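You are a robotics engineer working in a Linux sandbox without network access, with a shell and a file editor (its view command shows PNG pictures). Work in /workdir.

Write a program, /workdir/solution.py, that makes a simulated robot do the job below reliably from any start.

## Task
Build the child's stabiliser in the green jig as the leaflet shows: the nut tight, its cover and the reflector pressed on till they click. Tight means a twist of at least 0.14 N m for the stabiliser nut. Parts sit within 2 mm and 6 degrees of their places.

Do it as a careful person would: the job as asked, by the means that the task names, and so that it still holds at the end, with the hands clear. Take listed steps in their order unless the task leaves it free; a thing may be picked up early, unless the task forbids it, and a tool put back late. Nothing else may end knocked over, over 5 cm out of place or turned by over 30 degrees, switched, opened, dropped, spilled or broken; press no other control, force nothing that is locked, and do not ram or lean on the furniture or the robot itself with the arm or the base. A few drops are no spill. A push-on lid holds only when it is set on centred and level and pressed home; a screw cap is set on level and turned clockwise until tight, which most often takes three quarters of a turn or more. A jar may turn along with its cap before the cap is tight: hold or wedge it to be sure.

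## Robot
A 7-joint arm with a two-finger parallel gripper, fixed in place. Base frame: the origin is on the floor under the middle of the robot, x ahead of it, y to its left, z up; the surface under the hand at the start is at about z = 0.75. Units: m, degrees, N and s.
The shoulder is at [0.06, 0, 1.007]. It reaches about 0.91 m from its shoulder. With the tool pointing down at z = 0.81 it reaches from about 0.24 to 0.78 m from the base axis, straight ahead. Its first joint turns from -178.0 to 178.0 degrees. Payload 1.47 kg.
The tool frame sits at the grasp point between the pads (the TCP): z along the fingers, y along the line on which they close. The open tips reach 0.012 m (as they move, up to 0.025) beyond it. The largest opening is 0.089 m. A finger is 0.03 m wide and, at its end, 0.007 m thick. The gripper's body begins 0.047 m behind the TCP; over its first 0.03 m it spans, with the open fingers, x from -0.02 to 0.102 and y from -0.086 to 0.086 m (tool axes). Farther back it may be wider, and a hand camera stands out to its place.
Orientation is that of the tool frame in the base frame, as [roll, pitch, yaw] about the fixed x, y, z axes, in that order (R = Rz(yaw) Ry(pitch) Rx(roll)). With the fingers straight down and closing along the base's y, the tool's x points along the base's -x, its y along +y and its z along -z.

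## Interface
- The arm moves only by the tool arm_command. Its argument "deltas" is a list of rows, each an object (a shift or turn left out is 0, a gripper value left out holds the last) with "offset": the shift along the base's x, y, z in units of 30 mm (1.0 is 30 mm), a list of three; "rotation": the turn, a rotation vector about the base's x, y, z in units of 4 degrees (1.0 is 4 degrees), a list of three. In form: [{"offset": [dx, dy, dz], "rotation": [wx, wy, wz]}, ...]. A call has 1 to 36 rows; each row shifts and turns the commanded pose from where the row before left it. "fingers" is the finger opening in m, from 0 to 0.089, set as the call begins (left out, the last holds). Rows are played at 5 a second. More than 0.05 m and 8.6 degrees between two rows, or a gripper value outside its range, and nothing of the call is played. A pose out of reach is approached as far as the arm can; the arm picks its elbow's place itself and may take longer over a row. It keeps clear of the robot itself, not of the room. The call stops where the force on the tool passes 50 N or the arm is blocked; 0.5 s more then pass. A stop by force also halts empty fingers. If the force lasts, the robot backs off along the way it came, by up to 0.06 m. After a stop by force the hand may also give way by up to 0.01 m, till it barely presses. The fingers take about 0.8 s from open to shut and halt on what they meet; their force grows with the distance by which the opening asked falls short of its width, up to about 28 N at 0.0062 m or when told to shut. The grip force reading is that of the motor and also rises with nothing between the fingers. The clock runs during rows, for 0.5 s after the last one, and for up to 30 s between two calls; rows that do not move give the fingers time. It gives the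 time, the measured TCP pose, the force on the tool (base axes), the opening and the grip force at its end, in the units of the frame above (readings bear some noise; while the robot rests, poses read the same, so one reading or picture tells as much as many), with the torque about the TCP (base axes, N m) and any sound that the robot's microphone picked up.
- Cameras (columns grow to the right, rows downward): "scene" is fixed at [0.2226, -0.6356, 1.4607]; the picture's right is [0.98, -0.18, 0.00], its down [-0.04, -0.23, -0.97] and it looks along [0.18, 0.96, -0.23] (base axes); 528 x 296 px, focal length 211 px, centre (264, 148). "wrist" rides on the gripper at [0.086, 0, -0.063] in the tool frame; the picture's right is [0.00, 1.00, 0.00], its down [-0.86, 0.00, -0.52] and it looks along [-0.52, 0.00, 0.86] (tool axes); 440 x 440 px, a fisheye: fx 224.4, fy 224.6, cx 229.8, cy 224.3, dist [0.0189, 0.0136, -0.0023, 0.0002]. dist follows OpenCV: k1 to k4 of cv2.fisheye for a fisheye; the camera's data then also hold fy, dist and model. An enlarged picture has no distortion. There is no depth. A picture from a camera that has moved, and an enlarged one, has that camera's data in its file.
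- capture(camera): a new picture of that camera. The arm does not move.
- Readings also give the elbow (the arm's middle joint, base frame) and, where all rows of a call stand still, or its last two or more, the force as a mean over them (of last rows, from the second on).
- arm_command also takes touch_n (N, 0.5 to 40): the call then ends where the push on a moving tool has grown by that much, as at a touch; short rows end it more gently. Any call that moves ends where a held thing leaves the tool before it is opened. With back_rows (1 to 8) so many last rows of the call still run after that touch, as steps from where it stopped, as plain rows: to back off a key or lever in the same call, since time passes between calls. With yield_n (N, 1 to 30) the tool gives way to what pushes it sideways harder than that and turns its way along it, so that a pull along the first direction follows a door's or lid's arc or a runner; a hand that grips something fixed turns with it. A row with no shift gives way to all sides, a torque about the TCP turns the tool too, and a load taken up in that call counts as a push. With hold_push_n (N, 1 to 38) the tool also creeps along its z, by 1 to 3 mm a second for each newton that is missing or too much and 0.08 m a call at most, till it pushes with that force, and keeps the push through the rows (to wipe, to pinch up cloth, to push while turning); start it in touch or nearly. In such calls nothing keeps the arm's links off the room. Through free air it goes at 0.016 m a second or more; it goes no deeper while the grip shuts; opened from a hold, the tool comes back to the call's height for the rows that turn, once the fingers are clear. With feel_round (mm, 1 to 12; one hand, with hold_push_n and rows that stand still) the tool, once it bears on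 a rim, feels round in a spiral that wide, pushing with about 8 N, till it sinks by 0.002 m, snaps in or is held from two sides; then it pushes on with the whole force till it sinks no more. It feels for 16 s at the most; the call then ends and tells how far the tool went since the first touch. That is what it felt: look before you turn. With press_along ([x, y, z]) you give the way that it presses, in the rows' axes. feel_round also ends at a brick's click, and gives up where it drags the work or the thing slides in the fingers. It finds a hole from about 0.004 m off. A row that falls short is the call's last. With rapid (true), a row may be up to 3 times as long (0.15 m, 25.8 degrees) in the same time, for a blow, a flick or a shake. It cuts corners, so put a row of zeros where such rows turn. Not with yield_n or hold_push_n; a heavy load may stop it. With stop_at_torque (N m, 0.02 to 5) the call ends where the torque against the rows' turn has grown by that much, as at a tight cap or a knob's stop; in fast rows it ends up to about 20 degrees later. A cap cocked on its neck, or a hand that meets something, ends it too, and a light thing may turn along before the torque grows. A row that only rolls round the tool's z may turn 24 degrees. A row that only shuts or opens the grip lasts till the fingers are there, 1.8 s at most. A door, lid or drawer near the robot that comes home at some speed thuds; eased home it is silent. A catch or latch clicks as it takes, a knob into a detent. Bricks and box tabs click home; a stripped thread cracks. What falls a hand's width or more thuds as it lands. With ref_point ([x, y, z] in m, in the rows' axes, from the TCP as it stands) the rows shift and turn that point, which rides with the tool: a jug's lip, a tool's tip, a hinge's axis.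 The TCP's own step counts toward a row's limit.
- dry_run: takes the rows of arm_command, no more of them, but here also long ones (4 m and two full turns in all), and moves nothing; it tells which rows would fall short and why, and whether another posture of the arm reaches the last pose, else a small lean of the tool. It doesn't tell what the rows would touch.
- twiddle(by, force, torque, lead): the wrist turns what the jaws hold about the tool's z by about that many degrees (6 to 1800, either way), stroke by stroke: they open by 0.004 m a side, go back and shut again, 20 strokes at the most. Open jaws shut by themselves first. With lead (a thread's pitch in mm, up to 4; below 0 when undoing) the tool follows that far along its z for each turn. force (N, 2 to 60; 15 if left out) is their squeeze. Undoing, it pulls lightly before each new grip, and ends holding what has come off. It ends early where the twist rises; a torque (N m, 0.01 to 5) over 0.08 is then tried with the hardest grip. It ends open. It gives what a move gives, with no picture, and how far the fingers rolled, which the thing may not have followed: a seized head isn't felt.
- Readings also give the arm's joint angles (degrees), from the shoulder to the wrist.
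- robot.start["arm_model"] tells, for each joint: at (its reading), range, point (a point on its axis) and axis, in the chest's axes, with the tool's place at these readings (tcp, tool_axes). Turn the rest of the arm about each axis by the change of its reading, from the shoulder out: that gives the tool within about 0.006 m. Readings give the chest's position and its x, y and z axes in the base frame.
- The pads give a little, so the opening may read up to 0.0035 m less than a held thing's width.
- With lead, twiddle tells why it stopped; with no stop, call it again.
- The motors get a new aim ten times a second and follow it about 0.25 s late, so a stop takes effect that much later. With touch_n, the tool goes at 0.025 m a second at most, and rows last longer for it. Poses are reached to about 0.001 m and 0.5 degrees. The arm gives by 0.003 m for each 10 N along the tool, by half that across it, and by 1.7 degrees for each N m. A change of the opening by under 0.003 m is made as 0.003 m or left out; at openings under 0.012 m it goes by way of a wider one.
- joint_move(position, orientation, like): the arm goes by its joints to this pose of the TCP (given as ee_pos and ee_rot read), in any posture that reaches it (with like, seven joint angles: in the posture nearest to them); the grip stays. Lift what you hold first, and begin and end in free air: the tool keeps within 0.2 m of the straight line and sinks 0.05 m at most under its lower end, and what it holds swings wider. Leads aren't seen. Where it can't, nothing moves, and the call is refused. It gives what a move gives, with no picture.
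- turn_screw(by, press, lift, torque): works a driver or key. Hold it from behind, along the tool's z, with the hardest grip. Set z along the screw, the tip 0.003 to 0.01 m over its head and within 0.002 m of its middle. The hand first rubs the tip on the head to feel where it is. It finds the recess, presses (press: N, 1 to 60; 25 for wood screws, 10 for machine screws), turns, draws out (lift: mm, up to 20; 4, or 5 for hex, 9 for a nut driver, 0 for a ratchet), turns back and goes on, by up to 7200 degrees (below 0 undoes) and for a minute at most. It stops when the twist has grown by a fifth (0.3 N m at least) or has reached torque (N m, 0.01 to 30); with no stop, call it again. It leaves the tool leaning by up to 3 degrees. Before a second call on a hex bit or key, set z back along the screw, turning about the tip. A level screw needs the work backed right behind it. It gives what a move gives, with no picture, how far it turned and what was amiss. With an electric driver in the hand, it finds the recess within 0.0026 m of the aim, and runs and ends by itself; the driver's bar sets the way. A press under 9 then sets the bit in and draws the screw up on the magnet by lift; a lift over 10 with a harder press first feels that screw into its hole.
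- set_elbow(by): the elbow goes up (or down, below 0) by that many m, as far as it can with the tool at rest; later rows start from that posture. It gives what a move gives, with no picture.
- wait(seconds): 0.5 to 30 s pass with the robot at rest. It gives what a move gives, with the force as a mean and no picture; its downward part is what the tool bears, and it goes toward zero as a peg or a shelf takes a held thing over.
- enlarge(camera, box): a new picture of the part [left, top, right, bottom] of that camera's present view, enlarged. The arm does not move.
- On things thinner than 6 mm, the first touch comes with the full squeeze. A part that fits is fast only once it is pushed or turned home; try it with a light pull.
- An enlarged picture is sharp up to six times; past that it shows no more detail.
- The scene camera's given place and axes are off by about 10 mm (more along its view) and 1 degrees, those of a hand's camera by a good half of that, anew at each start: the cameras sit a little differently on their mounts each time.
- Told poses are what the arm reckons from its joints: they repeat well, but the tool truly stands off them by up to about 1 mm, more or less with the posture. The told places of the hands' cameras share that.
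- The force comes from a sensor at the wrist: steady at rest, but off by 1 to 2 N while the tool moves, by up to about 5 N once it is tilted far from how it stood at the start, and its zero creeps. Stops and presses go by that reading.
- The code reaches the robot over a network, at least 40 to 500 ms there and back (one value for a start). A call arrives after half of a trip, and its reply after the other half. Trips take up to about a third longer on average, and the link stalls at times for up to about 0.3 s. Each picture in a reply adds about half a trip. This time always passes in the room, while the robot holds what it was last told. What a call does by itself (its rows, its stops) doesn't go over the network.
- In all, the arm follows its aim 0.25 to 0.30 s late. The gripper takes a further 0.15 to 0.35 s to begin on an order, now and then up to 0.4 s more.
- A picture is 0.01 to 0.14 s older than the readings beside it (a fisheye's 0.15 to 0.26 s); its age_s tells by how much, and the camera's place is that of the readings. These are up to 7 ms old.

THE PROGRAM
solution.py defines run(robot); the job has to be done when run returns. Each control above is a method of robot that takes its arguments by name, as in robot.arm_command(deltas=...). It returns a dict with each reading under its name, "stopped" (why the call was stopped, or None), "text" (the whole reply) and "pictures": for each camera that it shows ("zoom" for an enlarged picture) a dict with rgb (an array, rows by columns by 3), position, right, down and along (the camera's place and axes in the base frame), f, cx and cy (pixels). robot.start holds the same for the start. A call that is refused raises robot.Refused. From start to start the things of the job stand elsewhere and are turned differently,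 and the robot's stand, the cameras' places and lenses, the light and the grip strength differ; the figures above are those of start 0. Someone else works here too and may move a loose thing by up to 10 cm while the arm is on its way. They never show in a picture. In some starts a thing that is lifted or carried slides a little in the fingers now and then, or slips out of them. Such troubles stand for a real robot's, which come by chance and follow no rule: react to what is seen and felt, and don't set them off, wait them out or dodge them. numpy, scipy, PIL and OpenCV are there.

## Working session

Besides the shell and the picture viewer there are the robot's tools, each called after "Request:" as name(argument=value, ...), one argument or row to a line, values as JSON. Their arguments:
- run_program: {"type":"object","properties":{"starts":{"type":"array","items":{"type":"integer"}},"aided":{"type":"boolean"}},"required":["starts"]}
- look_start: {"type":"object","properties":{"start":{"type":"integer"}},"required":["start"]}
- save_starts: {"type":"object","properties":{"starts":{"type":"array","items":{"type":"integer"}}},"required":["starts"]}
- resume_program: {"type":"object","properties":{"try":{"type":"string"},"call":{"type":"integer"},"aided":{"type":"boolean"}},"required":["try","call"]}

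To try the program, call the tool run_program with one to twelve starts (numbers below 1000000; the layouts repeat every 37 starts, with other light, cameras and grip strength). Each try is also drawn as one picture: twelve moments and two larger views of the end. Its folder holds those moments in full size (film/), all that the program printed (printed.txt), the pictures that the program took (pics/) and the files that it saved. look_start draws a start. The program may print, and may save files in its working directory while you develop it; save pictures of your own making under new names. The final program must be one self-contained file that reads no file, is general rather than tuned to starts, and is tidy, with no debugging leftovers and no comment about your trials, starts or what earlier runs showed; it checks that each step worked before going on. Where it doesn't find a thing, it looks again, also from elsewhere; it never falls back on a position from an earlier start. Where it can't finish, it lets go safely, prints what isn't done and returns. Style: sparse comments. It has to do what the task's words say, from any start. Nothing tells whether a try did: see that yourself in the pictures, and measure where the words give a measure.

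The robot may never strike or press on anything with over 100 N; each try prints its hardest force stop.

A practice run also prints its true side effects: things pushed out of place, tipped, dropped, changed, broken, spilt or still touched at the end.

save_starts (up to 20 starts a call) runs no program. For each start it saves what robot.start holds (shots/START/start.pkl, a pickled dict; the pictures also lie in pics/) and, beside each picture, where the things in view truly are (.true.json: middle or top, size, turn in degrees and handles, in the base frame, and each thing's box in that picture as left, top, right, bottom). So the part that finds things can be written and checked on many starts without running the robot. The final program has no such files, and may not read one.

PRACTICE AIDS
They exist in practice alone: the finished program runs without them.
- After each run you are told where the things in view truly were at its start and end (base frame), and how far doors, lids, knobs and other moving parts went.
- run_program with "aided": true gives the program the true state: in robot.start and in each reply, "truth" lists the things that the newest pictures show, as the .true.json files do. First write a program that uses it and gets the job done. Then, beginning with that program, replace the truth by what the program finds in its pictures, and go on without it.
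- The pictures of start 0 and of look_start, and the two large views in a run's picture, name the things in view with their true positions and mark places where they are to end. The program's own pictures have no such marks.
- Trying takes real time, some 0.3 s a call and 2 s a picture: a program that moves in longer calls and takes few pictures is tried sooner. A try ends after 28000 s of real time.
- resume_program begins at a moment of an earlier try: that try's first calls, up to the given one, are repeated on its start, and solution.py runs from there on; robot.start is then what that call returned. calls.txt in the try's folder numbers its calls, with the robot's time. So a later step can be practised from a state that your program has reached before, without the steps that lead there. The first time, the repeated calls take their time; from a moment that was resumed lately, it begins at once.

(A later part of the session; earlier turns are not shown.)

```bash
cd /workdir && cat src/c_things.py src/c_units.py src/d_site.py
```

```text
# ---------------------------------------------------------------- the things

# The jig's frame lies on the bench under the socket, with x towards the post.
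PLATE = Box((-42, 168), (-30, 30), (0, 8))
POST = Box((127, 143), (-19, 19), (8, 102))
BOSS_TOP = 18.0
SCREWS = vec((-33, -21, 8), (-33, 21, 8), (159, -21, 8), (159, 21, 8))
JIG_POINTS = np.vstack([Box((-42, 168), (-30, 30), (8, 8)).skin(5), POST.skin(5), drum(20, 8, 13), drum(17, 13, BOSS_TOP)])


def socket_shape(eye):
    return np.vstack([ring(16.9, BOSS_TOP), hexagon(17.6, BOSS_TOP)])


def jig_shape(eye):
    corners = [(-41.7, -29.8, 7.8), (167.6, -29.8, 7.8), (167.6, 29.8, 7.8), (-41.7, 29.8, 7.8)]
    rim = np.vstack([line(corners[k - 1], corners[k], (14, 44)[k % 2]) for k in range(4)])
    foot = near_side(rim, eye) * (1, 1, 0, 1, 1, 1)
    edges = np.vstack([socket_shape(eye), far_side(rim, eye), foot])
    return edges[~POST.hides(eye, edges[:, :3], 1.0)]


# The leaflet's frame lies in its sheet, at the middle of the lower edge, with y up the page.
SHEET = Box((-210, 210), (0, 306), (-2, 0))
SHEET_SLOPE = Frame((0, 0, 0), turn(60, 0, 0))
LEAFLET_FOOT = Box((-210, 210), (0, 196), (0, 2))
LEAFLET_POINTS = np.vstack([SHEET_SLOPE(Box((-210, 210), (0, 306), (1, 1)).skin(8)), Box((-210, 210), (160, 196), (2, 2)).skin(10)])


def sheet_shape(eye):
    corners = [(-210, 220, 0), (-210, 0, 0), (210, 0, 0), (210, 220, 0)]
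    edges = np.vstack([line(a, b, 40) for a, b in zip(corners, corners[1:])])
    return np.c_[SHEET_SLOPE(edges[:, :3]), edges[:, 3:] @ SHEET_SLOPE.R.T]


def greenness(view):
    red, yellow, _ = tints(view.smooth)
    return ramp(-red, 0.08, 0.2) * ramp(yellow, 0.0, 0.1)


def spot_jig(view, level):
    """The place of a green plate of the jig's size in a wide picture, which way round unknown."""
    points = ground((*view.eye.p[:2], level + 6), 0, 520, 520, 4.0)
    seen = view.shows(points)
    green = view.sample(greenness(view), view.project(points)) * seen
    bare = view.sample(ramp(tints(view.smooth)[0], 0.03, 0.09), view.project(points)) * seen
    best = (0.0, None)
    for yaw in range(0, 180, 4):
        x, y = np.abs(np.moveaxis(ground((0, 0, 0), -yaw, 132, 132, 4.0)[..., :2], -1, 0))
        inside, around = (x < 100) & (y < 27), (x < 122) & (y < 49) & ((x > 108) | (y > 35))
        score = cv2.filter2D(green, -1, inside / inside.sum()) * cv2.filter2D(bare, -1, around / around.sum())
        if score.max() > best[0]:
            middle = points.reshape(-1, 3)[score.argmax()]
            best = (score.max(), upright((*middle[:2], level), yaw))
    return best[1] if best[0] > 0.45 else None


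def spot_leaflet(view, near, bench_tint, reach, swing):
    """The leaflet's place, searched for round the frame given, or None."""
    red, yellow, light = tints(view.smooth)
    paper = ramp(red + yellow - sum(bench_tint[:2]), -0.12, -0.24) * ramp(red, -0.15, -0.08) * ramp(light - bench_tint[2], -0.5, -0.2)
    edges = sheet_shape(None)
    outward = np.cross(edges[:, 3:], SHEET_SLOPE.R[:, 2])
    scores, frames = [], [near]
    for step, turn_step in ((10, 3.0), (3, 1.0)):
        best, shifts = (0.0, frames[-1]), grid_of(reach, step)
        for angle in np.arange(-swing, swing + 0.1, turn_step):
            frame = frames[-1] * upright((0, 0, 0), angle)
            inner, outer = (view.sample(paper, view.project(frame(edges[::2, :3] + side * outward[::2]) + shifts[:, None]))
                            for side in (-step - 3, step + 3))
            score = (inner * (1 - outer)).mean(1)
            if score.max() > best[0]:
                best = (score.max(), frame.moved(shifts[score.argmax()]))
        scores.append(best[0])
        frames.append(best[1])
        reach, swing = 12, 3
    return fit([view], sheet_shape, frames[-1], (4, 4, 0, 0, 0, 1.5), (4, 2))[0] if max(scores) > 0.4 else None
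# A part's frame lies at the foot of its axis.
def bolt_shape(eye):
    head = hexagon(16.9, 6.4)
    head = head[~Box((-5, 5), (-5, 5), (6.4, 65)).hides(eye, head[:, :3])]
    return np.vstack([head, tip_shape(eye - (0, 0, 65)) + (0, 0, 65, 0, 0, 0), flanks(4.9, 42, 62, eye)])


def tip_shape(eye):
    return np.vstack([ring(4.0, 0, 32), near_side(ring(4.85, -0.9, 32), eye)])


def washer_shape(eye):
    return np.vstack([ring(12.4, 2.4, 64), ring(5.55, 2.5, 40)])


def bush_shape(eye):
    return np.vstack([ring(5.3, 33.4), far_side(ring(7.5, 33.5), eye), flanks(7.5, 8, 32, eye)])


def wheel_shape(eye):
    rim = ring(46.95, 21.0, 96)
    return np.vstack([ring(7.8, 32.8), ring(14.7, 33.0), rim[~Box((-14, 14), (-14, 14), (0, 33)).hides(eye, rim[:, :3])]])


def nut_shape(eye):
    return np.vstack([hexagon(16.9, 8.4), ring(5.3, 8.4, 32)])


def cover_shape(eye):
    return np.vstack([far_side(ring(12.0, 15.25, 64), eye), near_side(ring(12.8, 0.5, 64), eye), flanks(12.85, 1, 13, eye)])


def reflector_shape(eye):
    return np.vstack([ring(10.65, 13.5, 64), near_side(ring(11.4, 5.3), eye)])


# The leg's frame lies under its bolt hole, with x towards the slot.
LEG_BEND = [(0, 0), (65, 0), (99, 36), (152, 36)]
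REFLECTOR_HOLE = 42.0


def leg_shape(eye):
    edges = [ring(5.35, 4, 32), ring(2.8, 4, 16, x=REFLECTOR_HOLE), ring(12.9, 4, 24, 90, 270), ring(12.9, 40, 24, -90, 90, 152)]
    for (x0, z0), (x1, z1) in zip(LEG_BEND, LEG_BEND[1:]):
        edges += [line((x0, y, z0 + 4), (x1, y, z1 + 4), 16) for y in (-12.9, 12.9)]
    return np.vstack(edges)


LEG_BOXES = [Box((-13, 66), (-13, 13), (0, 4)), Box((97, 165), (-13, 13), (36, 40)),
             Box((0, 50), (-13, 13), (0, 4), Frame((65, 0, 0), turn(0, -46.6, 0)))]
LEG_REST = [Box((-8, 152), (-22, 22), (-20, -12)), Box((8, 32), (-22, 22), (-12, 0)), Box((122, 150), (-22, 22), (-12, 36))]
PEG_BOARD = [Box((-25, 25), (-25, 25), (-20, -10)), Box((-3, 3), (-3, 3), (-10, 4))]


class Kind:
    """A sort of part, made of drums or boxes; a period of 60 makes the first drum a hexagon. The fingers
    close to width round the point grip, and their lowest corner stays above low. It counts as seen when
    a picture shows the share bar of its outline."""

    def __init__(self, name, stuffs, from_above, bar, width, grip, low, drums=(), boxes=(), bore=(0, 0), period=0, two_way=False):
        self.name, self.stuffs, self.from_above, self.bar = name, stuffs, from_above, bar
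        self.width, self.grip, self.low = width, vec(*grip), low
        self.drums, self.slabs, self.bore, self.period, self.two_way = drums, boxes, bore, period, two_way
        self.boxes = list(boxes) + [Box((-r, r), (-r, r), z) for r, *z in drums]
        self.body = np.vstack([box.skin() for box in boxes] + [drum(*size) for size in drums])
        self.middle = (self.body.min(0) + self.body.max(0)) / 2
        self.size = np.ptp(self.body, axis=0).max() / 2
        self.round = drums[period == 60:]
        edges = [ring(r, z, min(int(4 * r), 90)) for r, *ends in self.round for z in ends]
        edges += [ring(bore[0], z, int(4 * bore[0])) for z in (0, bore[1])]
        if period == 60:
            radius, _, top = drums[0]
            edges += [hexagon(radius * 3 ** 0.5, z)[::2] for z in (0, top)]
            edges += [line(corner, corner + UP * top, 4) for corner in ring(radius, 0, 6)[:, :3]]
        if boxes:
            edges += [from_above(None), from_above(None) - (0, 0, 4, 0, 0, 0)]
        self.edges = np.vstack(edges)

    def contains(self, points):
        r, z = np.hypot(points[..., 0], points[..., 1]), points[..., 2]
        inside = [(r < radius - (0.2, 1.4)[(radius, low, high) not in self.round]) & (z > low - 0.01) & (z < high + 0.01)
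                  for radius, low, high in self.drums] + [box.distance(points) < -0.2 for box in self.slabs]
        return np.any(inside, 0) & ~((r < self.bore[0] + 0.1) & (z < self.bore[1] + 0.1))

    def outline(self, eye):
        """All the edges that the eye sees."""
        edges = np.vstack([self.edges] + [flanks(r, low, high, eye, int((high - low) / 2)) for r, low, high in self.round])
        way = (eye - self.middle) / norm(eye - self.middle)
        return edges[~self.contains(edges[:, None, :3] + np.geomspace(0.7, 2 * self.size, 16)[:, None] * way).any(1)]

    def shape(self, eye):
        """From above, only the edges that show best."""
        away = eye - self.grip
        return self.from_above(eye) if away[2] > 0.3 * norm(away) else self.outline(eye)


BOLT = Kind("bolt", ["steel", "tinted"], bolt_shape, 0.6, 10, (0, 0, 52), 34, [(9.8, 0, 6.4), (5, 6.4, 65)], period=60)
WASHER = Kind("washer", ["steel", "tinted"], washer_shape, 0.55, 25, (0, 0, 2.5), -2, [(12.5, 0, 2.5)], bore=(5.4, 2.5), two_way=True)
BUSH = Kind("bush", ["brass"], bush_shape, 0.55, 15, (0, 0, 24), 10, [(7.5, 0, 34)], bore=(5.3, 34), two_way=True)
WHEEL = Kind("wheel", ["pink"], wheel_shape, 0.55, 30, (0, 0, 28), 21, [(58, 0, 21), (15, 21, 33)], bore=(7.8, 33))
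LEG = Kind("leg", ["steel"], leg_shape, 0.4, 26, (58, 0, 2), -7, boxes=LEG_BOXES, period=360)
NUT = Kind("nut", ["steel", "tinted"], nut_shape, 0.62, 17, (0, 0, 5.5), 1.6, [(9.8, 0, 8.4)], bore=(5.3, 8.4), period=60, two_way=True)
COVER = Kind("cover", ["black", "steel"], cover_shape, 0.7, 26, (0, 0, 9), 2, [(12.9, 0, 15), (1, 15, 18)], bore=(10.5, 14))
REFLECTOR = Kind("reflector", ["orange", "black", "steel"], reflector_shape, 0.7, 23, (0, 0, 10), 6, [(2.6, 0, 5), (11.5, 5, 12.2), (9.5, 12.2, 14.8)])


class Part:
    def __init__(self, kind, frame, fallen=False):
        self.kind, self.frame, self.fallen = kind, frame, fallen

    @property
    def middle(self):
        return self.frame(self.kind.middle)

    def points(self):
        return self.frame(self.kind.body)


def colours(view, bench_tint, boxes):
    """Maps of how well each pixel of an enlarged picture shows each stuff, and of what is in sight."""
    red, yellow, light = (tint - bench for tint, bench in zip(tints(view.smooth), bench_tint))
    grey = ramp(red + yellow, -0.13, -0.25) * ramp(red, -0.36, -0.27) * ramp(red, 0.05, -0.03)
    maps = {"steel": grey * ramp(light, -0.85, -0.45), "black": grey * ramp(light, -0.25, -0.5),
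            "pink": ramp(red, 0.1, 0.25) * ramp(yellow, -0.2, -0.35), "orange": ramp(red, 0.02, 0.1) * ramp(yellow, 0.12, 0.3),
            "brass": ramp(yellow, 0.15, 0.35) * ramp(red, 0.4, 0.3), "dark": ramp(light, -0.7, -1.3),
            "tinted": ramp(yellow, -0.08, -0.16) * ramp(red, 0.4, 0.28) * ramp(red, -0.42, -0.33) * ramp(light, -0.9, -0.6),
            "green": greenness(view), "bench": ramp(np.abs(red + yellow), 0.2, 0.1) * ramp(np.abs(red), 0.12, 0.07) * ramp(light, -1.1, -0.8)}
    maps.update({"no " + name: 1 - shade for name, shade in maps.items()})
    pixels = np.dstack(np.meshgrid(*[np.arange(2.0, size, 4) for size in view.rgb.shape[1::-1]]))
    in_sight = cv2.erode(view.shows(view.eye.p + view.ray(pixels) * 2000, boxes, 3.0).astype(np.float32), np.ones((3, 3)))
    return maps, cv2.resize(in_sight, view.rgb.shape[1::-1])


def rings(z, *radii):
    return np.vstack([ring(r, z, 10)[:, :3] for r in radii])


def bars(x0, x1, y, z0, z1=None):
    return np.vstack([line((x0, side, z0), (x1, side, z0 if z1 is None else z1), 6)[:, :3] for side in (-y, y)])


# The stuffs that show above the spot where a part stands; the leg's spot lies under its flat end.
MARKS = {
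    BOLT: [("steel", rings(65, 2)), ("steel", rings(6.4, 7)), ("no steel", rings(6, 14)), ("no steel", rings(65, 9))],
    WASHER: [("steel", rings(2.5, 7.5, 10.5)), ("no steel", rings(2.5, 3.5)), ("no steel", rings(2.5, 15.5))],
    BUSH: [("brass", rings(34, 6.3)), ("dark", rings(34, 3)), ("no dark", rings(34, 6.8)), ("no brass", rings(34, 11))],
    WHEEL: [("pink", rings(33, 11)), ("pink", rings(21, 44)), ("steel", rings(21, 52)), ("no pink", rings(21, 52))],
    LEG: [("steel", bars(-45, 15, 8, 4)), ("steel", bars(45, 110, 9, 40)), ("steel", bars(15, 49, 7, 4, 40)),
          ("no steel", bars(-50, 15, 18, 4)), ("no steel", bars(50, 110, 18, 40)),
          ("no steel", bars(66, 102, 1, 40)), ("no steel", rings(4, 2) - (50, 0, 0))],
    NUT: [("steel", rings(8.4, 7)), ("no steel", rings(8.4, 3)), ("no steel", rings(8.4, 12))],
    COVER: [("black", rings(16, 4, 9)), ("no black", rings(12, 17))],
    REFLECTOR: [("orange", rings(15, 3, 8)), ("no orange", rings(15, 13))],
}


# The leans at which a part stays on level ground.
RESTS = {BOLT: (0, 94), WASHER: (0,), BUSH: (0, 90), WHEEL: (0,), LEG: (), NUT: (0, 90), COVER: (0, 90, 180), REFLECTOR: (0, 29, 180)}


class Sight:
    """An enlarged picture sorted into stuffs."""

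    def __init__(self, view, bench_tint, boxes):
        self.view = view
        self.maps, self.in_sight = colours(view, bench_tint, boxes)

    def read(self, stuff, points):
        """How much of the stuff shows at the points, and whether they are in sight."""
        pixels = self.view.project(points)
        return self.view.sample(self.maps[stuff], pixels), self.view.sample(self.in_sight, pixels)

    def beside(self, known, margin):
        """A map of what is in sight and not among the known points."""
        image = self.in_sight.copy()
        radii = np.clip(margin * self.view.focal[0] / norm(known - self.view.eye.p), 1, 40).astype(int).tolist()
        for pixel, radius in zip(np.clip(self.view.project(known), -999, 999).astype(int).tolist(), radii):
            cv2.circle(image, pixel, radius, 0, -1)
        return image

    def evidence(self, kind, known):
        """A map that is 1 where the part's stuff shows, -1 on plain ground and 0 on known things."""
        free = self.beside(known, 4)
        own = np.max([self.maps[stuff] * (self.in_sight if stuff in ("pink", "orange") else free) for stuff in kind.stuffs], 0)
        plain = np.max([self.maps[stuff] for stuff in ("bench", "green", "pink") if stuff not in kind.stuffs], 0)
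        return (own - plain * (1 - own) * self.in_sight).astype(np.float32)

    def likeness(self, marks, spots, R):
        score, sure = np.ones(len(spots)), np.ones(len(spots))
        for stuff, points in marks:
            shade, seen = self.read(stuff, spots[:, None] + points @ R.T)
            score *= (shade * seen).sum(1) / (seen.sum(1) + 1e-6)
            sure = np.minimum(sure, ramp(seen.mean(1), 0.5, 0.9))
        return score, sure


def spot_parts(sights, kind, spots):
    """Scores and frames of the likeliest places of an upright part among the spots."""
    stuff, points = MARKS[kind][0]
    probe, headings, origin = (UP * 4, range(0, 360, 4), (-50, 0, 0)) if kind is LEG else (points[0], (0,), (0, 0, 0))
    hints = [sight.read(stuff, spots + probe) for sight in sights]
    near = spots[sum(shade * seen for shade, seen in hints) > 0.3 * sum(seen for _, seen in hints) + 0.1][:30000]
    found = []
    for heading in headings if len(near) else ():
        scores, sure = np.moveaxis([sight.likeness(MARKS[kind], near, turn(0, 0, heading)) for sight in sights], 1, 0)
        score = (scores * sure).sum(0) / np.maximum(sure.sum(0), 1)
        for _ in range(5):
            best = score.argmax()
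< truncated lines 286-325 >
...   strides, centre, turns = (shape[1] * shape[2], shape[2], 1), kind.body.mean(0), attitudes(kind)
    bodies = np.round((kind.body[::len(kind.body) // 60 + 1] - centre) @ turns.transpose(0, 2, 1) / step).astype(int) @ strides
    for _ in range(3):
        if len(cells) < 10:
            return
        crowd = cKDTree(cells).query_ball_point(cells, min(kind.size, 12), return_length=True)
        middle = cells[np.argmax(crowd * np.exp(-(2 * norm((cells - guess)[:, :2]) / reach) ** 2))]
        for _ in range(6):
            middle = cells[norm(cells - middle) < 1.3 * kind.size].mean(0)
        cells = cells[norm(cells - middle) > 1.2 * kind.size]
        places = middle + cube_of(kind.size / 4 - 3, step)
        indices = np.round((places - corner) / step).astype(int) @ strides
        fills = np.array([volume[indices[:, None] + body].mean(1) for body in bodies]) - norm(places - middle) / kind.size / 10
        yield [Frame(places[fills[k].argmax()] - turns[k] @ centre, turns[k]) for k in np.argsort(-fills.max(1))[:200]]


def resting_poses(views, shade, kind, guess, boxes, floor):
    """For each way in which the part can rest on level ground, the frame near the guess that suits the views best."""
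    spots = floor(guess + grid_of(kind.size / 2 + 22, 1.0))
    for lean in RESTS[kind]:
        turns = [turn(0, 0, yaw) @ turn(0, lean, 0) for yaw in (range(0, 360, 8) if lean % 180 else range(0, kind.period or 1, 8))]
        frames = [Frame(guess - R @ kind.middle * (1, 1, 0) - UP * (kind.body @ R[2]).min(), R) for R in turns]
        shifts = spots - guess
        fills = np.mean([shade(point + shifts) for frame in frames[::9] for point in frame(kind.body[::len(kind.body) // 20])], 0)
        shifts = shifts[fills > 0.6 * fills.max()]
        if len(shifts):
            yield rank(views, kind.outline, frames, shifts, boxes, 0.6, 0.3)[0]


def find_pose(sights, kind, guess, known, boxes, floor):
    """The frame of a part that lies anyhow near the guess, from several views, and the share of its outline found."""
    views, maps = [sight.view for sight in sights], [sight.evidence(kind, known) for sight in sights]
    fits, spin = [(0.0, 0.0, None)], 15 * bool(kind.period)

    def shade(points):
        return np.mean([view.sample(image, view.project(points[None])) for view, image in zip(views, maps)], 0)[0]

    def lens_agrees(sight, frame):
        front = frame.local(sight.view.eye.p)[2] > 10
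        orange = sight.read("orange", frame(rings(14 if front else 5, 4, 8)))[0].mean()
        return orange if front else 1 - orange

    def judge(frame, slack, axes, bonus=1.0):
        frame, support = max((fit(views, kind.outline, frame, slack, reaches, boxes, axes)
                              for reaches in ((2.5, 1.5, 1.0, 0.6, 0.4), (0.8, 0.6, 0.5, 0.4))), key=lambda f: f[1])
        points = frame(kind.body)
        merit = (support - 0.25) * sum(len(view.outline(kind.outline, frame, boxes)) for view in views) * (0.6 + shade(points).mean())
        merit *= bonus * ramp((points - floor(points))[:, 2].min(), -12, -5)
        if kind is REFLECTOR:
            merit *= 0.2 + np.mean([lens_agrees(sight, frame) for sight in sights])
        fits.append((merit, support, frame))

    for frame in resting_poses(views, shade, kind, guess, boxes, floor):
        judge(frame, (3, 3, 0.15, 0, 0, 8 * bool(kind.period or frame.lean % 180 > 1)), np.eye(3), 1.25)
        judge(frame, (3, 3, 3, 10, 10, spin), frame.R)
    for frames in rough_poses(shade, kind, guess, floor(guess - 1000)[2]):
        if max(fits, key=lambda f: f[0])[1] > 0.65:
            break
        tried = []
        for frame in rank(views, kind.outline, frames, cube_of(6, 1.2), boxes, 0.8, 0.3):
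            if len(tried) < 8 and all(norm(turn_of(frame.R @ other.R.T)) > 12 if kind is LEG else frame.R[:, 2] @ other.R[:, 2] < 0.985
                                      for other in tried):
                tried.append(frame)
                judge(frame, (3, 3, 3, 10, 10, spin), frame.R)
    _, support, frame = max(fits, key=lambda f: f[0])
    if support and kind.two_way and frame.lean > 90:
        frame = frame * Frame(2 * kind.middle, turn(0, 180, 0))
    return frame, support
# ---------------------------------------------------------------- the workplace

class Site:
    """What stands where, and how the hand gets round it."""

    def __init__(self, robot):
        self.arm = Arm(robot)
        self.camera = Camera(self.arm)
        self.level = 750.0
        self.jig = self.leaflet = self.bench_tint = None
        self.loose = []
        self.built = []
        self.stands = []
        self.clutter = self.bulk = np.zeros((0, 3))

    # -- keeping clear

    def screens(self):
        """What may hide a loose part."""
        boxes = [box.at(part.frame) for part in self.built if part.kind is not WHEEL for box in part.kind.boxes]
        return [SHEET.at(self.leaflet * SHEET_SLOPE), POST.at(self.jig)] + boxes

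    def obstacles(self, without=()):
        points = [self.leaflet(LEAFLET_POINTS), self.jig(JIG_POINTS), self.bulk] + [box.skin() for box in self.stands]
        return np.vstack(points + [part.points() for part in self.loose + self.built if part not in without])

    def clearance(self, tool, gap, points, load=()):
        """The least distance, up to 25, from the hand and what it holds to the points and the bench."""
        middles, halves = half_hand(round(gap))
        heights = tool(middles)[:, 2] - halves @ np.abs(tool.R[2]) - self.level
        heights[:2] += 10
        least = min(25, heights.min(), norm(points - self.arm.wrist_point(tool)).min(initial=200) - 65)
        local = tool.local(points)
        near = local[(np.abs(local - (23, 0, -138)) < (105, 105, 185)).all(1)]
        near[:, 1] = np.abs(near[:, 1])
        least = box_distance(near[:, None], middles, halves).min(initial=least)
        for box in load:
            height = tool(box.frame(box.middle))[2] - box.half @ np.abs(tool.R[2] @ box.frame.R) - self.level
            least = min(height, box.distance(local).min(initial=least))
        return least

    def route(self, goal, load=()):
        """A way to the goal that rises only where something is in the way; a load is carried as low as can be."""
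        arm, points, step = self.arm, np.vstack([self.obstacles(), self.clutter]), 20 if load else 26
        ends = [arm.tool, goal]
        room = [self.clearance(end, arm.gap, points, load) - 1.5 for end in ends]
        if room[1] < -2:
            raise Trouble("something is in the hand's way")

        def free(pose):
            need = [r + 0.2 * norm((pose.p - end.p)[:2]) + 0.3 * norm(turn_of(pose.R @ end.R.T)) for r, end in zip(room, ends)]
            if min(norm((pose.p - end.p)[:2]) for end in ends) < 1:
                need = [n - np.clip(r - 2, 0, 14) for n, r in zip(need, room)]
            return (arm.reaches(pose, 16) or min(norm((pose.p - end.p)[:2]) for end in ends) < 30) \
                and self.clearance(pose, arm.gap, points, load) > min(14, *need)

        def lifted(pose, z):
            return pose if any(pose is end and z == end.p[2] for end in ends) else arm.pulled_in(pose.moved(UP * (z - pose.p[2])))

        def lowest(pose):
            floor = min(end.p[2] for end in ends) if load and pose not in ends else pose.p[2]
            return next((z for z in np.arange(floor, self.level + 450, 7) if pose in ends or free(lifted(pose, z))), np.inf)

        ways = []
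        for front in (np.inf, 0, -50, -75, -92) if load else (np.inf, 0, -50):
            stops = [ends[0]] + [end.moved(self.jig.R[:, 1] * (front - self.jig.local(end.p)[1]))
                                 for end in ends if self.jig.local(end.p)[1] > front + 10] + [goal]
            track = [ends[0]] + [pose for a, b in zip(stops, stops[1:]) for pose in arm.between(a, b, step)]
            heights, k = np.array([lowest(pose) for pose in track]), np.arange(len(track))
            heights = (heights - 1.5 * step * np.maximum(np.abs(k - k[:, None]) - 1, 0)).max(1)
            for extra in (0, 15, 40, 80) if np.isfinite(heights).all() else ():
                stops = [ends[0]] + [lifted(pose, z + extra) for pose, z in zip(track, heights)] + [goal]
                way = [pose for a, b in zip(stops, stops[1:]) for pose in arm.between(a, b, step + 1, 8.3)]
                if all(free(pose) for pose in way):
                    drops = np.array([pose.p[2] for pose in way]) - min(end.p[2] for end in ends)
                    ways.append(((drops + 25).sum() if load else drops.max() + 4 * len(way), way))
                    break
        if not ways:
            raise Trouble("there is no free way for the hand")
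        return min(ways, key=lambda way: way[0])[1]

    def go(self, goal, load=()):
        arm = self.arm
        if not load and arm.tangled():
            arm.shift(UP * max(5, self.level + 330 - arm.tool.p[2]))
            self.swing_over(self.jig(0, -60, 0))
        way = self.route(goal, load)
        rows = 7 if max(tool_angles(pose)[1] for pose in way) > 40 else 34
        for k in range(0, len(way), rows):
            arm.raise_elbow()
            if not arm.follow(way[k:k + rows]):
                break
        if norm(arm.tool.p - goal.p) + norm(turn_of(arm.tool.R @ goal.R.T)) > 8 or arm.reply["stopped"]:
            raise Trouble("the move ended early")

    def viewpoint(self, point, height, aside=(0, 0, 0)):
        """A pose from which the camera looks down on the point."""
        arm, mount, points = self.arm, self.camera.mount, self.obstacles()
        inward = (arm.shoulder - point) * (1, 1, 0)
        options = []
        for pull, roll, tilt in product(range(0, 281, 35), range(-135, 136, 30), (0, 15, 30)):
            eye = point + UP * height + aside + inward / norm(inward) * pull
            R = tool_frame(eye, bearing(-inward) - roll, tilt).R
            tool = Frame(eye - R @ mount.p, R)
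            sight = tool.R.T @ (point - eye)
            off_best = np.degrees(np.arccos(sight @ turn(0, -16, 0)[:, 2] / norm(sight)))
            if off_best < 32 and arm.reaches(tool):
                options.append((pull + 3 * off_best + 0.3 * abs(arm.wrist_roll(tool) - arm.wrist_roll(arm.tool)), len(options), eye, tool))
        for screens in (self.screens(), self.screens()[:1]):
            for _, _, eye, tool in sorted(options):
                if not any(box.hides(eye, point, 8) for box in screens) and self.clearance(tool, arm.gap, points) > 20:
                    return tool
        raise Trouble("there is no place to look from")

    # -- finding the jig

    def find_jig(self):
        arm, camera = self.arm, self.camera
        arm.shift(UP * max(5, self.level + 370 - arm.tool.p[2]), fingers=OPEN / 1000)
        first = np.clip(bearing(arm.tool.p - arm.shoulder), -60, 60)
        headings = sorted(np.arange(-100, 101, 40), key=lambda h: abs(h - first))
        for heading in [first] + headings:
            self.swing_over(upright(arm.shoulder, heading)(420, 0, 0))
            plate = spot_jig(camera.wide(), self.level)
            if plate is None:
                continue
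            self.swing_over(plate.p)
            wide = camera.wide()
            plate = spot_jig(wide, self.level)
            if plate is None:
                continue
            view = camera.close(plate.p, 125)
            ways = [search(view, jig_shape, spins(plate * upright((-63 * side, 0, 0), 90 - 90 * side), range(-4, 5)), grid_of(12, 1))
                    for side in (1, -1)]
            sockets = [fit([view], socket_shape, way, (3, 3, 5, 0, 0, 2), (2, 1))[1] for way in ways]
            self.jig = fit([view], jig_shape, ways[int(np.argmax(sockets))], (3, 3, 5, 0, 0, 2), (2, 1))[0]
            if max(sockets) > 0.5:
                self.read_bench(wide)
                self.find_leaflet(wide)
                return
        raise Trouble("the jig was not found")

    def swing_over(self, point):
        out = point - self.arm.shoulder
        spot = upright((*self.arm.shoulder[:2], self.level + 360), bearing(out))(np.clip(np.hypot(*out[:2]) - 60, 340, 520), 0, 0)
        self.arm.swing_to(tool_frame(spot, bearing(out), 20))
        self.arm.rest()

    def read_bench(self, view):
        strip = ground(self.jig(0, -60, 0), self.jig.yaw, 180, 25, 5)
        self.bench_tint = np.median(np.array(tints(view.sample(view.smooth, view.project(strip))))[:, view.shows(strip)], axis=1)

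    def find_leaflet(self, view):
        self.leaflet = spot_leaflet(view, self.leaflet or self.jig * upright((60, 120, 0)), self.bench_tint, 130, 27)
        if self.leaflet is None:
            raise Trouble("the leaflet was not found")

    def calibrate(self):
        """Finds the jig's place and the camera's mount error together, from views all round."""
        views, points = [], self.obstacles()
        stations = [(60, 10, (30, -50, 210), 125), (120, 0, (0, -30, 160), 70), (180, 28, (10, 0, 170), 70),
                    (180, 0, (0, 0, 135), 60), (180, -18, (20, -10, 200), 125), (235, 0, (0, -10, 140), 60),
                    (-50, 0, (-20, -30, 170), 70), (0, 20, (-40, -30, 170), 70)]
        poses = [(tool_frame(self.jig(place), self.jig.yaw + yaw, tilt), radius) for yaw, tilt, place, radius in stations]
        for tool, radius in sorted(poses, key=lambda pose: self.arm.wrist_roll(pose[0])):
            if self.arm.reaches(tool) and self.clearance(tool, self.arm.gap, points) > 22:
                self.go(tool)
                views.append(self.camera.close(self.jig(radius - 55, 0, 12), radius))
        if len(views) < 4:
            raise Trouble("too few views of the jig")
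        seen = []
        for view in views:
            way = search(view, jig_shape, spins(self.jig, range(-2, 3)), grid_of(20, 0.8))
            seen.append(fit([view], jig_shape, way, (3, 3, 6, 1, 1, 2), (2.5, 1.2, 0.6))[0])

        def unpack(x):
            return (self.jig.moved(x[:3]) * upright((0, 0, 0), x[3]), Frame(x[4:7], turn(*x[7:])))

        x = np.zeros(10)
        for reach in (1.0, 0.6, 0.4, 0.3):
            pairs = [match(view, jig_shape, way, reach) for view, way in zip(views, seen)]

            def misses(x):
                jig, error = unpack(x)
                return np.concatenate([softened(miss(jig, view.told * error), reach) * weight
                                       for view, (miss, weight) in zip(views, pairs)] + [x[4:7] / 20, x[7:] / 3])

            x = least_squares(misses, x, method="lm").x
            jig, error = unpack(x)
            for view in views:
                view.eye = view.told * error
            seen = [fit([view], jig_shape, jig, (0.4, 0.4, 0.4, 0, 0, 0), (0.6,))[0] for view in views]
        self.jig, self.camera.error, self.level = jig, error, jig.p[2]
        self.leaflet = self.leaflet.moved(UP * (self.level - self.leaflet.p[2]))
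        if np.median([norm(way.p - jig.p) for way in seen]) > 0.8:
            raise Trouble("the views of the jig do not agree")
```

```bash
cd /workdir && cat src/e_find.py
```

```text
# ---------------------------------------------------------------- finding the parts

STATIONS = [(-380, 40), (-270, 190), (-250, 10), (-110, -10), (30, -30), (170, -30), (300, -10), (380, 150)]
FAR_STATIONS = [(520, -20), (540, 150), (-480, 0), (-440, 220)]
STANDS = {WASHER: PEG_BOARD, LEG: LEG_REST}
STAND_HEIGHT = 20.0
BENCH_FRONT = -121.0


class Finder(Site):
    def __init__(self, robot):
        super().__init__(robot)
        self.last_seen = {}
        self.bare = np.zeros((0, 4))
        self.looks = 0
        self.finds = []

    def on_ground(self, points):
        """The points put down on the bench or on what stands there."""
        points = points * (1, 1, 0) + UP * self.level
        wheels = [Box((-48, 48), (-48, 48), (0, 21), part.frame) for part in self.built if part.kind is WHEEL]
        for box in [PLATE.at(self.jig)] + wheels:
            top = points * (1, 1, 0) + UP * box.frame(0, 0, box.span[2, 1])[2]
            points = np.where(box.distance(top - UP)[..., None] < 0, top, points)
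        return points

    def on_stand(self, part):
        return part.kind in STANDS and part.frame.lean < 8 and abs(part.frame.p[2] - self.level - STAND_HEIGHT) < 4 \
            and PLATE.at(self.jig).distance(part.frame.p) > 25

    def note(self, part):
        self.loose.append(part)
        if self.on_stand(part):
            self.stands += [box.at(part.frame) for box in STANDS[part.kind]]

    def forget(self, part):
        self.loose.remove(part)
        self.last_seen[part.kind] = part.middle

    def known(self):
        """Points on the parts whose places are known, of the wheel only on its tyre."""
        return np.vstack([self.jig(SCREWS)] + [part.frame(part.kind.body[(part.kind is not WHEEL) | (norm(part.kind.body[:, :2]) > 46)])
                                               for part in self.loose + self.built])

    def sight(self, view):
        return Sight(view, self.bench_tint, self.screens())

    def look_from(self, point, height, aside, radius):
        """A picture of the point from above and a shift aside, or None where the hand cannot get."""
        try:
            self.go(self.viewpoint(point, height, aside))
        except Trouble:
            return None
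        return self.camera.close(point, radius)

    def look_round(self, point, radius):
        """Pictures of the point from three sides."""
        self.looks += 1
        asides = [upright((0, 0, 0), self.jig.yaw + 120 * k + 50 * self.looks)(70, 0, 0) for k in range(3)]
        return [view for view in (self.look_from(point, 115 + 1.25 * radius, aside, radius) for aside in asides) if view]

    def look_at(self, part, margin=9):
        return self.camera.close(part.middle, part.kind.size * 1.1 + margin)

    def survey(self, wanted):
        """Looks over the whole bench and lists the loose parts that stand as they are meant to."""
        self.arm.fingers(OPEN)
        views = []
        for station in sorted(STATIONS, reverse=self.jig.local(self.arm.tool.p)[0] > 30):
            views.append(self.look_from(self.jig(*station, 0), 330, np.zeros(3), 175))
            if station[0] == 30 and views[-1]:
                self.find_leaflet(self.camera.wide())
        sights = [self.sight(view) for view in views if view]
        if len(sights) < 4:
            raise Trouble("too few views of the bench")
        self.loose = []
        for kind in dict.fromkeys(wanted):
            self.detect(sights, kind, wanted.count(kind))
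        self.map_bench(sights)

    def detect(self, sights, kind, count):
        spots = ground(self.jig(0, 90, 0), self.jig.yaw, 540, 215, 3 if kind.size > 40 else 1.5)
        found = spot_parts(sights, kind, self.on_ground(spots))
        if kind in STANDS:
            found += [(score * 1.4, frame) for score, frame in spot_parts(sights, kind, spots + UP * STAND_HEIGHT)]
        for _, frame in sorted(found, key=lambda find: -find[0]):
            part = Part(kind, frame)
            alike = [other for other in self.loose + self.built if other.kind is kind]
            if count and all(norm((part.middle - other.middle)[:2]) > 20 for other in alike):
                self.note(part)
                count -= 1

    def map_bench(self, sights):
        """Notes how wide the bench is bare at each spot, and what else lies about; big things count as tall."""
        step, self.bulk = 3.0, np.zeros((0, 3))
        known, spots = self.obstacles(), ground(self.jig(0, 90, 0), self.jig.yaw, 540, 215, step)

        def shows_bench(points):
            return np.max([np.prod(sight.read("bench", points), 0) for sight in sights], 0) > 0.5

        def apart(points, others):
            return cKDTree(others[:, :2]).query(points[..., :2])[0]

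        bare = cv2.medianBlur(shows_bench(spots).astype(np.uint8), 3)
        under_parts = apart(spots, np.vstack([self.jig.p] + [part.points() for part in self.loose])) < 10
        self.bare = np.dstack([spots, cv2.distanceTransform(bare | under_parts, cv2.DIST_L2, 5) * step])[::3, ::3].reshape(-1, 4)
        clutter, bulk = [], [self.bulk]
        for sight in sights:
            strange = sight.view.sample(sight.beside(known, 10) * sight.maps["no bench"].astype(np.float32), sight.view.project(spots)) > 0.5
            strange &= (self.jig.local(spots)[..., 1] > BENCH_FRONT + 30) & (LEAFLET_FOOT.at(self.leaflet).distance(spots) > 8)
            _, patches, stats, _ = cv2.connectedComponentsWithStats(cv2.morphologyEx(strange.astype(np.uint8), cv2.MORPH_OPEN, np.ones((4, 4))))
            clutter.append(((patches > 0) & (bare == 0))[::2, ::2])
            big = spots[::2, ::2][((patches > 0) & (stats[patches, 4] * step ** 2 > 2500))[::2, ::2]]
            for height in (20, 50, 80) if len(big) else ():
                points = big + (sight.view.eye.p - big) * height / (sight.view.eye.p[2] - self.level)
                bulk.append(points[~shows_bench(points[None])[0]])
        self.clutter = spots[::2, ::2][np.any(clutter, 0)] + UP * 12
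        self.bulk = np.unique(np.round(np.vstack(bulk) / 6), axis=0) * 6

    def free_spots(self, kind):
        """Bare spots well away from other things, the assembly and the bench's edge; the roomy and near ones first."""
        spots, local = self.bare[:, :3], self.jig.local(self.bare[:, :3])
        room = np.minimum(self.bare[:, 3], cKDTree(self.obstacles()[:, :2]).query(spots[:, :2])[0]) - min(kind.size, 45)
        away = norm((spots - self.arm.shoulder)[:, :2])
        cost = norm(spots - self.arm.tool.p) - 12 * np.minimum(room, 45) + 4 * np.maximum(-40 - local[:, 1], 0)
        cost[(room < 5) | (local[:, 1] < BENCH_FRONT + 50) | (norm(local[:, :2]) < 100 + kind.size) | (away < 330) | (away > 640)] = np.inf
        chosen = []
        while len(chosen) < 6 and np.isfinite(cost.min()):
            chosen.append(spots[cost.argmin()])
            cost[norm(spots - chosen[-1]) < 45] = np.inf
        return chosen

    def seek(self, kind):
        """Looks for a part however it lies, first where it was last seen and then all over the bench.
        A find that has led nowhere before counts for less."""
        self.arm.fingers(OPEN)
        near = self.last_seen.get(kind, self.jig.p) * (1, 1, 0) + UP * self.level
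        finds = [(0.33, None)]
        for spot in self.suspects(kind, near):
            part, support = self.locate(kind, spot)
            if part:
                before = sum(norm(part.middle - find) < 6 for find in self.finds)
                finds.append((support - min(0.06 * before, max(0, support - 0.36)), part))
                if finds[-1][0] > (0.4 if kind is WHEEL else 0.5):
                    break
        _, part = max(finds, key=lambda find: find[0])
        if part:
            self.finds.append(part.middle)
            self.note(part)
        return part

    def suspects(self, kind, near):
        """Goes from view to view and gives each new spot at which something of the part's colour shows."""
        stations = sorted((self.jig(*station, 0) for station in STATIONS + FAR_STATIONS), key=lambda station: norm(station - near))
        tried = []
        for place in [near] * 3 + stations:
            self.looks += 1
            view = self.look_from(place, 330, upright((0, 0, 0), 137 * self.looks)(70, 0, 0), 175)
            spots = blobs(self.sight(view), kind, self.known(), self.level + 8) if view else ()
            for spot in sorted(spots, key=lambda spot: norm(spot - near)):
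                if self.jig.local(spot)[1] > BENCH_FRONT - 10 and norm((spot - self.arm.shoulder)[:2]) < 900 \
                        and norm(spot - place) < 180 and all(norm(spot - other) > 20 for other in tried):
                    tried.append(spot)
                    yield self.on_ground(spot)

    def locate(self, kind, spot):
        sights = [self.sight(view) for view in self.look_round(spot + UP * 10, kind.size * 1.2 + 30)]
        frame, support = find_pose(sights, kind, spot, self.known(), self.screens(), self.on_ground) if len(sights) > 1 else (None, 0)
        return frame and Part(kind, frame, fallen=True), support

    def measure(self, part):
        """Takes a close look at a loose part, to find exactly where it is; gives the picture."""
        kind, screens = part.kind, self.screens()
        self.go(self.viewpoint(part.middle + UP * 5, 170))
        view = self.look_at(part, 18)
        frames, angles, fits = [part.frame], (0,), []
        if not part.fallen:
            spots = ground(part.middle, 0, 16 + kind.size / 3, 16 + kind.size / 3, 1.0)
            spots = spots * (1, 1, 0) + UP * (self.level + STAND_HEIGHT) if self.on_stand(part) else self.on_ground(spots)
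            frames += [frame for _, frame in spot_parts([self.sight(view)], kind, spots)[:1]]
            angles = {0: (0,), 60: range(0, 60, 4), 360: range(-9, 10)}[kind.period]
        for frame in frames:
            frame = search(view, kind.shape, spins(frame, angles, frame(kind.middle)), grid_of(5, 0.3), screens)
            fits.append(fit([view], kind.shape, frame, (2, 2, 0.3, 0, 0, 3 * bool(kind.period)), boxes=screens))
        frame, support = max(fits, key=lambda f: f[1])
        if support < (0.33 if part.fallen else kind.bar):
            self.forget(part)
            raise Trouble(f"the {kind.name} is not where it seemed to be")
        part.frame = frame
        return view
```

```bash
cd /workdir && cat src/f_hand.py
```

```text
# ---------------------------------------------------------------- picking and placing

TILTS = (0, 10, -10, 20, -20, 30, 38, 45, 52, 60)
Plan = namedtuple("Plan", "tool gap room rough")


def pad_depth(up, room, across):
    """How deep the fingertips may go past a point with that much room under it, in the tool's axes."""
    return (room - 15 * abs(up[0]) - across * up[0]) / -up[2]


def tilt_of(up):
    return np.degrees(np.arctan2(up[0], -up[2]))


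def squared(grip, kind, centring=1):
    """The part's frame in the tool once the pads have set it square and drawn it to the middle."""
    pivot, axis = grip(kind.grip), np.cross((0, 1, 0), grip.R[:, 2])
    return spins(grip, (np.degrees(np.arcsin(grip.R[1, 2])),), pivot, axis / norm(axis))[0].moved(-pivot * (0, centring, 0))


class Hand(Finder):
    def __init__(self, robot):
        super().__init__(robot)
        self.held = self.grip = None
        self.best_support = 0.0
        self.failed_grips = []

    def grips(self, part, rough):
        """The tool frames from which the fingers can close on the part, with their merits.
        A rough grip is only good for moving the part to a better place."""
        kind, axis, point = part.kind, part.frame.R[:, 2], part.frame(part.kind.grip)
        height = max(2.5, point[2] - self.on_ground(point)[2])
        leans = 12 < part.frame.lean < 168
        if kind is LEG:
            best, period, offsets = part.frame.yaw + 180, 360, (0,)
        elif leans:
            best, period, offsets = bearing(axis), 180, [half + off for half in (0, 180) for off in (range(-24, 25, 6) if rough else (0,))]
        else:
            best, period, offsets = part.frame.yaw + 30, kind.period * (kind is NUT), range(0, 360, 5 if rough else 10)
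        for offset, tilt in product(offsets, TILTS + (56, 64) * rough):
            R = tool_frame(point, best + offset, tilt).R
            own_tilt, roll = tilt_of(axis @ R), self.arm.wrist_roll(Frame(point, R))
            merit = -abs(own_tilt) / 2 - abs(tilt) / 10 - abs(roll + 60) / 50 - max(0, abs(roll) - 150) / 4
            merit -= abs(wrap(offset, period)) / 2 if period else 0
            merit -= 12 * sum(norm(turn_of(R @ tool.R.T)) < 18 and norm(tool.p - point) < 60 for tool in self.failed_grips)
            for across in (0, 5, -5, 9, -9, 12, -12):
                depth = min(14, pad_depth(R[2], height - min(1.5, height / 5), across))
                if abs(own_tilt) < 66:
                    depth = min(depth, pad_depth(axis @ R, kind.grip[2] - kind.low, across))
                if depth > 1.8:
                    tool = Frame(point - R @ vec(across, 0, tip_depth(kind.width) - depth), R)
                    yield merit + 3 * min(depth, 15 - abs(across), 6) + depth / 4 - abs(across) / 4, tool

    def plan_pick(self, part, more=np.zeros((0, 3)), rough=False):
        """The best way to take the part. Where it is hemmed in, the hand stands aside and one closing
        finger sweeps it to the middle."""
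        arm, width, slack = self.arm, part.kind.width, 13 * rough
        points, own = np.vstack([self.obstacles([part]), more]), part.points()
        points, clutter = (p[norm(p - part.middle) < 420] for p in (points, self.clutter))
        sides = (0,) if self.on_stand(part) or part.frame.lean > 12 and not rough else (0, 9, -9, 18, -18, 27, -27)
        options = [(merit + spare / 2 - abs(side) / 2 - 8 * (side != 0), tool, side, width + spare + 2 * abs(side))
                   for merit, tool in self.grips(part, rough) if arm.stretch(tool) < 655 for side in sides for spare in (14, 7)[rough:]]
        best, plan = -np.inf, None
        for merit, tool, side, gap in sorted(options, key=lambda option: -option[0]):
            if merit + 34 <= best:
                break
            tool, need, room = tool.moved(tool.R[:, 1] * side), max(1.2, (best - merit - 10) / 3), 8
            if gap > OPEN or self.clearance(tool, gap, points[::11]) <= need or not arm.reaches(tool, slack):
                continue
            for up, opening in [(0, gap), (0, width), (0, (gap + width) / 2)] + list(product((8, 18, 35, 60, 90), (gap, width))):
                room = min(room, self.clearance(arm.pulled_in(tool.moved(UP * up)), opening, points))
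                if room <= need:
                    break
            else:
                merit += 3 * room + 2 * min(self.clearance(tool, gap, clutter), 5)
                if merit > best and arm.reaches(tool.moved(UP * 40), slack) and self.clearance(tool.moved(UP * 4), gap, own) > 1:
                    best, plan = merit, Plan(tool, gap, room, rough)
        return plan

    def lower(self, goal, touch=4):
        """Goes gently to the goal; tells whether it got there untouched."""
        near = goal.moved(UP * 4)
        if self.arm.tool.p[2] > near.p[2] + 2 and not self.arm.move(near, step=4.0, touch_n=touch):
            return False
        return self.arm.move(goal, step=1.5, touch_n=touch)

    def pick(self, part):
        """Takes the part up; tells whether the grip is good enough to mount it with."""
        kind, arm = part.kind, self.arm
        above = self.measure(part)
        plan = self.plan_pick(part)
        if plan is None or plan.room < 3:
            plan = max(plan, self.plan_pick(part, rough=True), key=lambda plan: plan.room - plan.rough if plan else -1)
        failures = sum(norm(tool.p - part.middle) < 40 for tool in self.failed_grips)
        if plan is None or failures % 4 == 3 and plan.room < 8:
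            self.failed_grips.append(part.frame)
            self.drag(part)
            raise Trouble(f"the fingers cannot close on the {kind.name} where it lay")
        self.failed_grips.append(plan.tool)
        arm.fingers(plan.gap)
        self.go(plan.tool.moved(UP * (part.points()[:, 2].max() - part.frame(kind.grip)[2] + 28)))
        self.forget(part)
        seen = self.pinpoint(part, above)
        tool = upright(seen(kind.grip), wrap(seen.yaw - part.frame.yaw) * bool(kind.period)) * plan.tool.moved(-part.frame(kind.grip))
        part.frame = seen
        thin = seen(kind.grip)[2] - self.on_ground(seen(kind.grip))[2] < 4
        if not self.lower(tool.moved(-UP * 7 * thin), 4):
            if arm.tool.p[2] > tool.p[2] + 2.5:
                raise Trouble(f"the fingers met something beside the {kind.name}")
            arm.shift(UP * (0.1 + max(0, tip_depth(kind.width) - tip_depth(arm.gap)) if thin else 1.0))
        grip = arm.tool.inverse() * part.frame
        arm.fingers(0)
        self.held, self.grip, self.best_support = part, squared(grip, kind), 0.0
        self.check_grip()
        if part.frame.lean < 45:
            self.regauge(5.0 if part.fallen and part.frame.lean > 1 else 0.3)
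        on_bolt = self.built and norm((part.frame.p - self.jig.p)[:2]) < 12
        arm.shift(UP * max(20, self.level + 90 - part.frame.p[2] if on_bolt else 0), step=5)
        self.check_grip()
        self.failed_grips.pop()
        return not plan.rough and part.frame.lean < 45

    def plan_drag(self, part):
        """The shut hand's pose on top of the part and a free way along which to draw it into the open, or None."""
        arm, own, points = self.arm, part.points(), self.obstacles([part])
        points = points[norm(points - part.middle) < 420]
        walls = cKDTree(points[points[:, 2] > own[:, 2].min() + 2])
        tall = cKDTree(points[points[:, 2] > own[:, 2].min() + 12, :2])
        top, options = own[own[:, 2] > own[:, 2].max() - 1.5], []
        for heading, length in product(range(0, 360, 20), (45, 25)):
            way = upright((0, 0, 0), heading)(length, 0, 0)
            rooms = [walls.query(own + way * share)[0].min() for share in (0, 0.2, 0.5, 1)]
            if min(rooms) > min(rooms[0] - 0.5, 4) and self.jig.local(own + way)[:, 1].min() > BENCH_FRONT + 20:
                gain = min(tall.query((part.middle + way)[:2])[0], 70) - norm(part.middle + way - arm.shoulder) / 10
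                for point in (top.mean(0), (top.mean(0) + 2 * top[np.argmax(top @ way)]) / 3):
                    for yaw, tilt in product(range(0, 360, 15), TILTS):
                        tool = tool_frame(point, yaw, tilt) * Frame((15 * np.sign(tilt), 0, -tip_depth(0)))
                        options.append((gain - abs(tilt) / 10 - abs(arm.wrist_roll(tool)) / 50, len(options), tool, way))
        for _, _, tool, way in sorted(options, reverse=True):
            poses = [tool.moved(way * share) for share in (0, 0.5, 1)] + [arm.pulled_in(tool.moved(UP * up)) for up in (12, 30, 60)]
            if arm.reaches(tool, 10) and self.clearance(tool, 0, points[::11]) > 2 and self.clearance(tool.moved(UP * 2), 0, own) > 0 \
                    and all(self.clearance(pose, 0, points) > 2 and arm.reaches(pose, 10) for pose in poses):
                return tool, way
        return None

    def drag(self, part):
        arm, plan = self.arm, self.plan_drag(part)
        if plan:
            tool, way = plan
            arm.fingers(0)
            self.go(tool.moved(UP * 25))
            if not self.lower(tool.moved(-UP * 8), 4) and arm.tool.p[2] < tool.p[2] + 4:
                arm.shift(way, step=3, touch_n=15)
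            arm.shift(UP * 25, step=8)
        self.forget(part)

    def pinpoint(self, part, above):
        """The part's frame from the earlier picture and one taken just before the grip."""
        kind, view, screens = part.kind, self.look_at(part, 14), self.screens()
        slack = vec(2, 2, 0.7, 0, 0, 3 * bool(kind.period or part.frame.lean > 12)) + vec(0, 0, 0.5, 1, 1, 0) * (kind is LEG)
        frame, _ = fit([above, view], kind.shape, part.frame, slack, boxes=screens)
        if fit([view], kind.shape, frame, slack / 10, (0.4,), screens)[1] > (0.3 if part.frame.lean > 45 else 0.55):
            return frame
        ray = (part.middle - above.eye.p) / norm(part.middle - above.eye.p)
        frame = search(view, kind.shape, [part.frame], np.arange(-16, 12, 0.3)[:, None] * ray, screens)
        frame, _ = fit([above, view], kind.shape, frame, slack + (0, 0, 3, 4, 4, 0), (1.5, 1.0, 0.5, 0.3), screens)
        if fit([view], kind.shape, frame, slack / 10, (0.4,), screens)[1] < (0.3 if part.fallen else 0.45):
            raise Trouble(f"the {kind.name} is no longer where it was")
        return frame

    def holds(self):
        return abs(self.arm.gap - self.held.kind.width) < 4

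    def check_grip(self):
        if not self.holds():
            raise Trouble(f"the {self.held.kind.name} is not in the fingers")

    def regauge(self, tilt_slack=0.3):
        """Finds how the part now sits in the fingers."""
        self.check_grip()
        part, kind = self.held, self.held.kind
        part.frame = self.arm.tool * self.grip
        view = self.camera.close(part.frame(25, 0, 4), 46) if kind is LEG else self.look_at(part)
        was, y = view.tool * squared(self.grip, kind, 0), view.tool.R[:, 1]
        axis = was.R[:, 2]
        axes, spin = np.c_[np.cross(y, axis), y, axis], 3 * (kind in (BOLT, NUT, LEG))
        starts = spins(was, range(0, 60, 4) if kind.period == 60 else (0,), axis=axis)
        frame = search(view, kind.shape, starts, grid_of(1.5, 0.3, *axes.T[:2]))
        frame, support = fit([view], kind.shape, frame, (1.5, 0.5, 0.15, 0, tilt_slack, spin * (kind is not LEG)), axes=axes)
        if support < max(0.62, 0.8 * self.best_support):
            ray = (was(kind.grip) - view.eye.p) / norm(was(kind.grip) - view.eye.p)
            shifts = np.array([ray * a + np.cross(y, ray) * b for a in range(-12, 19, 2) for b in np.arange(-16, 16, 0.3)])
            slid = search(view, kind.shape, spins(was, range(-40, 41, 4), was(kind.grip), y), shifts)
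            slid, slid_support = fit([view], kind.shape, slid, (3, 0.5, 3, 0, 4, spin), axes=axes)
            if slid_support > support + 0.12:
                frame, support = slid, slid_support
        self.best_support = max(self.best_support, support)
        x, y, z = view.tool.local(frame(kind.body)).T
        pinched = (np.abs(x) < 17) & (np.abs(y) > kind.width / 2 - 1.5) & (z < tip_depth(kind.width) + 1)
        if support < max(0.35, 0.68 * self.best_support) or not pinched.any():
            raise Trouble(f"the {kind.name} sits badly in the fingers")
        part.frame, self.grip = frame, view.tool.inverse() * frame

    def tool_for(self, frame):
        return frame * self.grip.inverse()

    def best_of(self, frames, lifts):
        """Of these places for the held part, the one that suits the hand best, or None."""
        arm, points, options = self.arm, self.obstacles(), []
        for frame in frames:
            tools = [self.tool_for(frame.moved(UP * up)) for up in lifts]
            if all(arm.reaches(tool) for tool in tools):
                room = [self.clearance(tool, arm.gap + 9, points) for tool in tools]
                if min(room) > -0.5:
                    side = abs(wrap(tool_angles(tools[0])[0] - self.jig.yaw - 180))
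                    options.append((np.minimum(room, 12).sum() - side / 40, len(options), frame))
        return max(options)[2] if options else None

    def load(self):
        return [box.at(self.grip) for box in self.held.kind.boxes]

    def carry(self, frame):
        self.go(self.tool_for(frame), self.load())

    def release(self):
        """Opens the fingers and gives the part that they held."""
        part, self.held = self.held, None
        part.frame, part.fallen = self.arm.tool * self.grip, False
        self.last_seen[part.kind] = part.middle
        self.arm.fingers(max(self.arm.gap, part.kind.width) + 9)
        return part

    def plan_rest(self):
        """A free place for the held part, as upright as the hand allows, or else lying so that it is easily stood up."""
        kind, points = self.held.kind, np.vstack([self.obstacles(), self.clutter])
        spots, axis = self.free_spots(kind), -self.grip.R[1] * np.sign(tilt_of(self.grip.R[:, 2]))
        leans = [0, 5, 10, 15] + [25, 35] * int(kind.size < kind.width) + list(range(90, 181, 10))

        def handy(frame):
            tool = tool_frame(frame(kind.grip) + UP * 20, bearing(frame.R[:, 2]) + 180, 55)
            return self.arm.reaches(tool, -5) and self.clearance(tool.moved(UP * 10), OPEN / 2, points) > 8

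        for lean, spot in product(leans, spots):
            R = turn(*axis * lean)
            frame = Frame(spot - R @ kind.middle * (1, 1, 0) - UP * (kind.body @ R[2]).min(), R)
            frames = [frame for frame in spins(frame, range(0, 360, 15), spot)
                      if (lean != 90 or handy(frame))
                      and self.jig.local(frame(kind.body))[:, 1].min() > BENCH_FRONT + 15
                      and min(box.at(frame).distance(points).min() for box in kind.boxes) > 4]
            frame = self.best_of(frames, (0, 30))
            if frame:
                return frame
        raise Lost(f"the {kind.name} cannot be put down")

    def put_down(self):
        frame = self.plan_rest()
        self.carry(frame.moved(UP * 18))
        self.lower(self.tool_for(frame.moved(-UP * 15)), 3)
        part = self.release()
        self.arm.rest()
        self.arm.shift(UP * 45, step=10)
        if frame.lean < 12:
            self.note(Part(part.kind, upright(frame.p, frame.yaw)))
```

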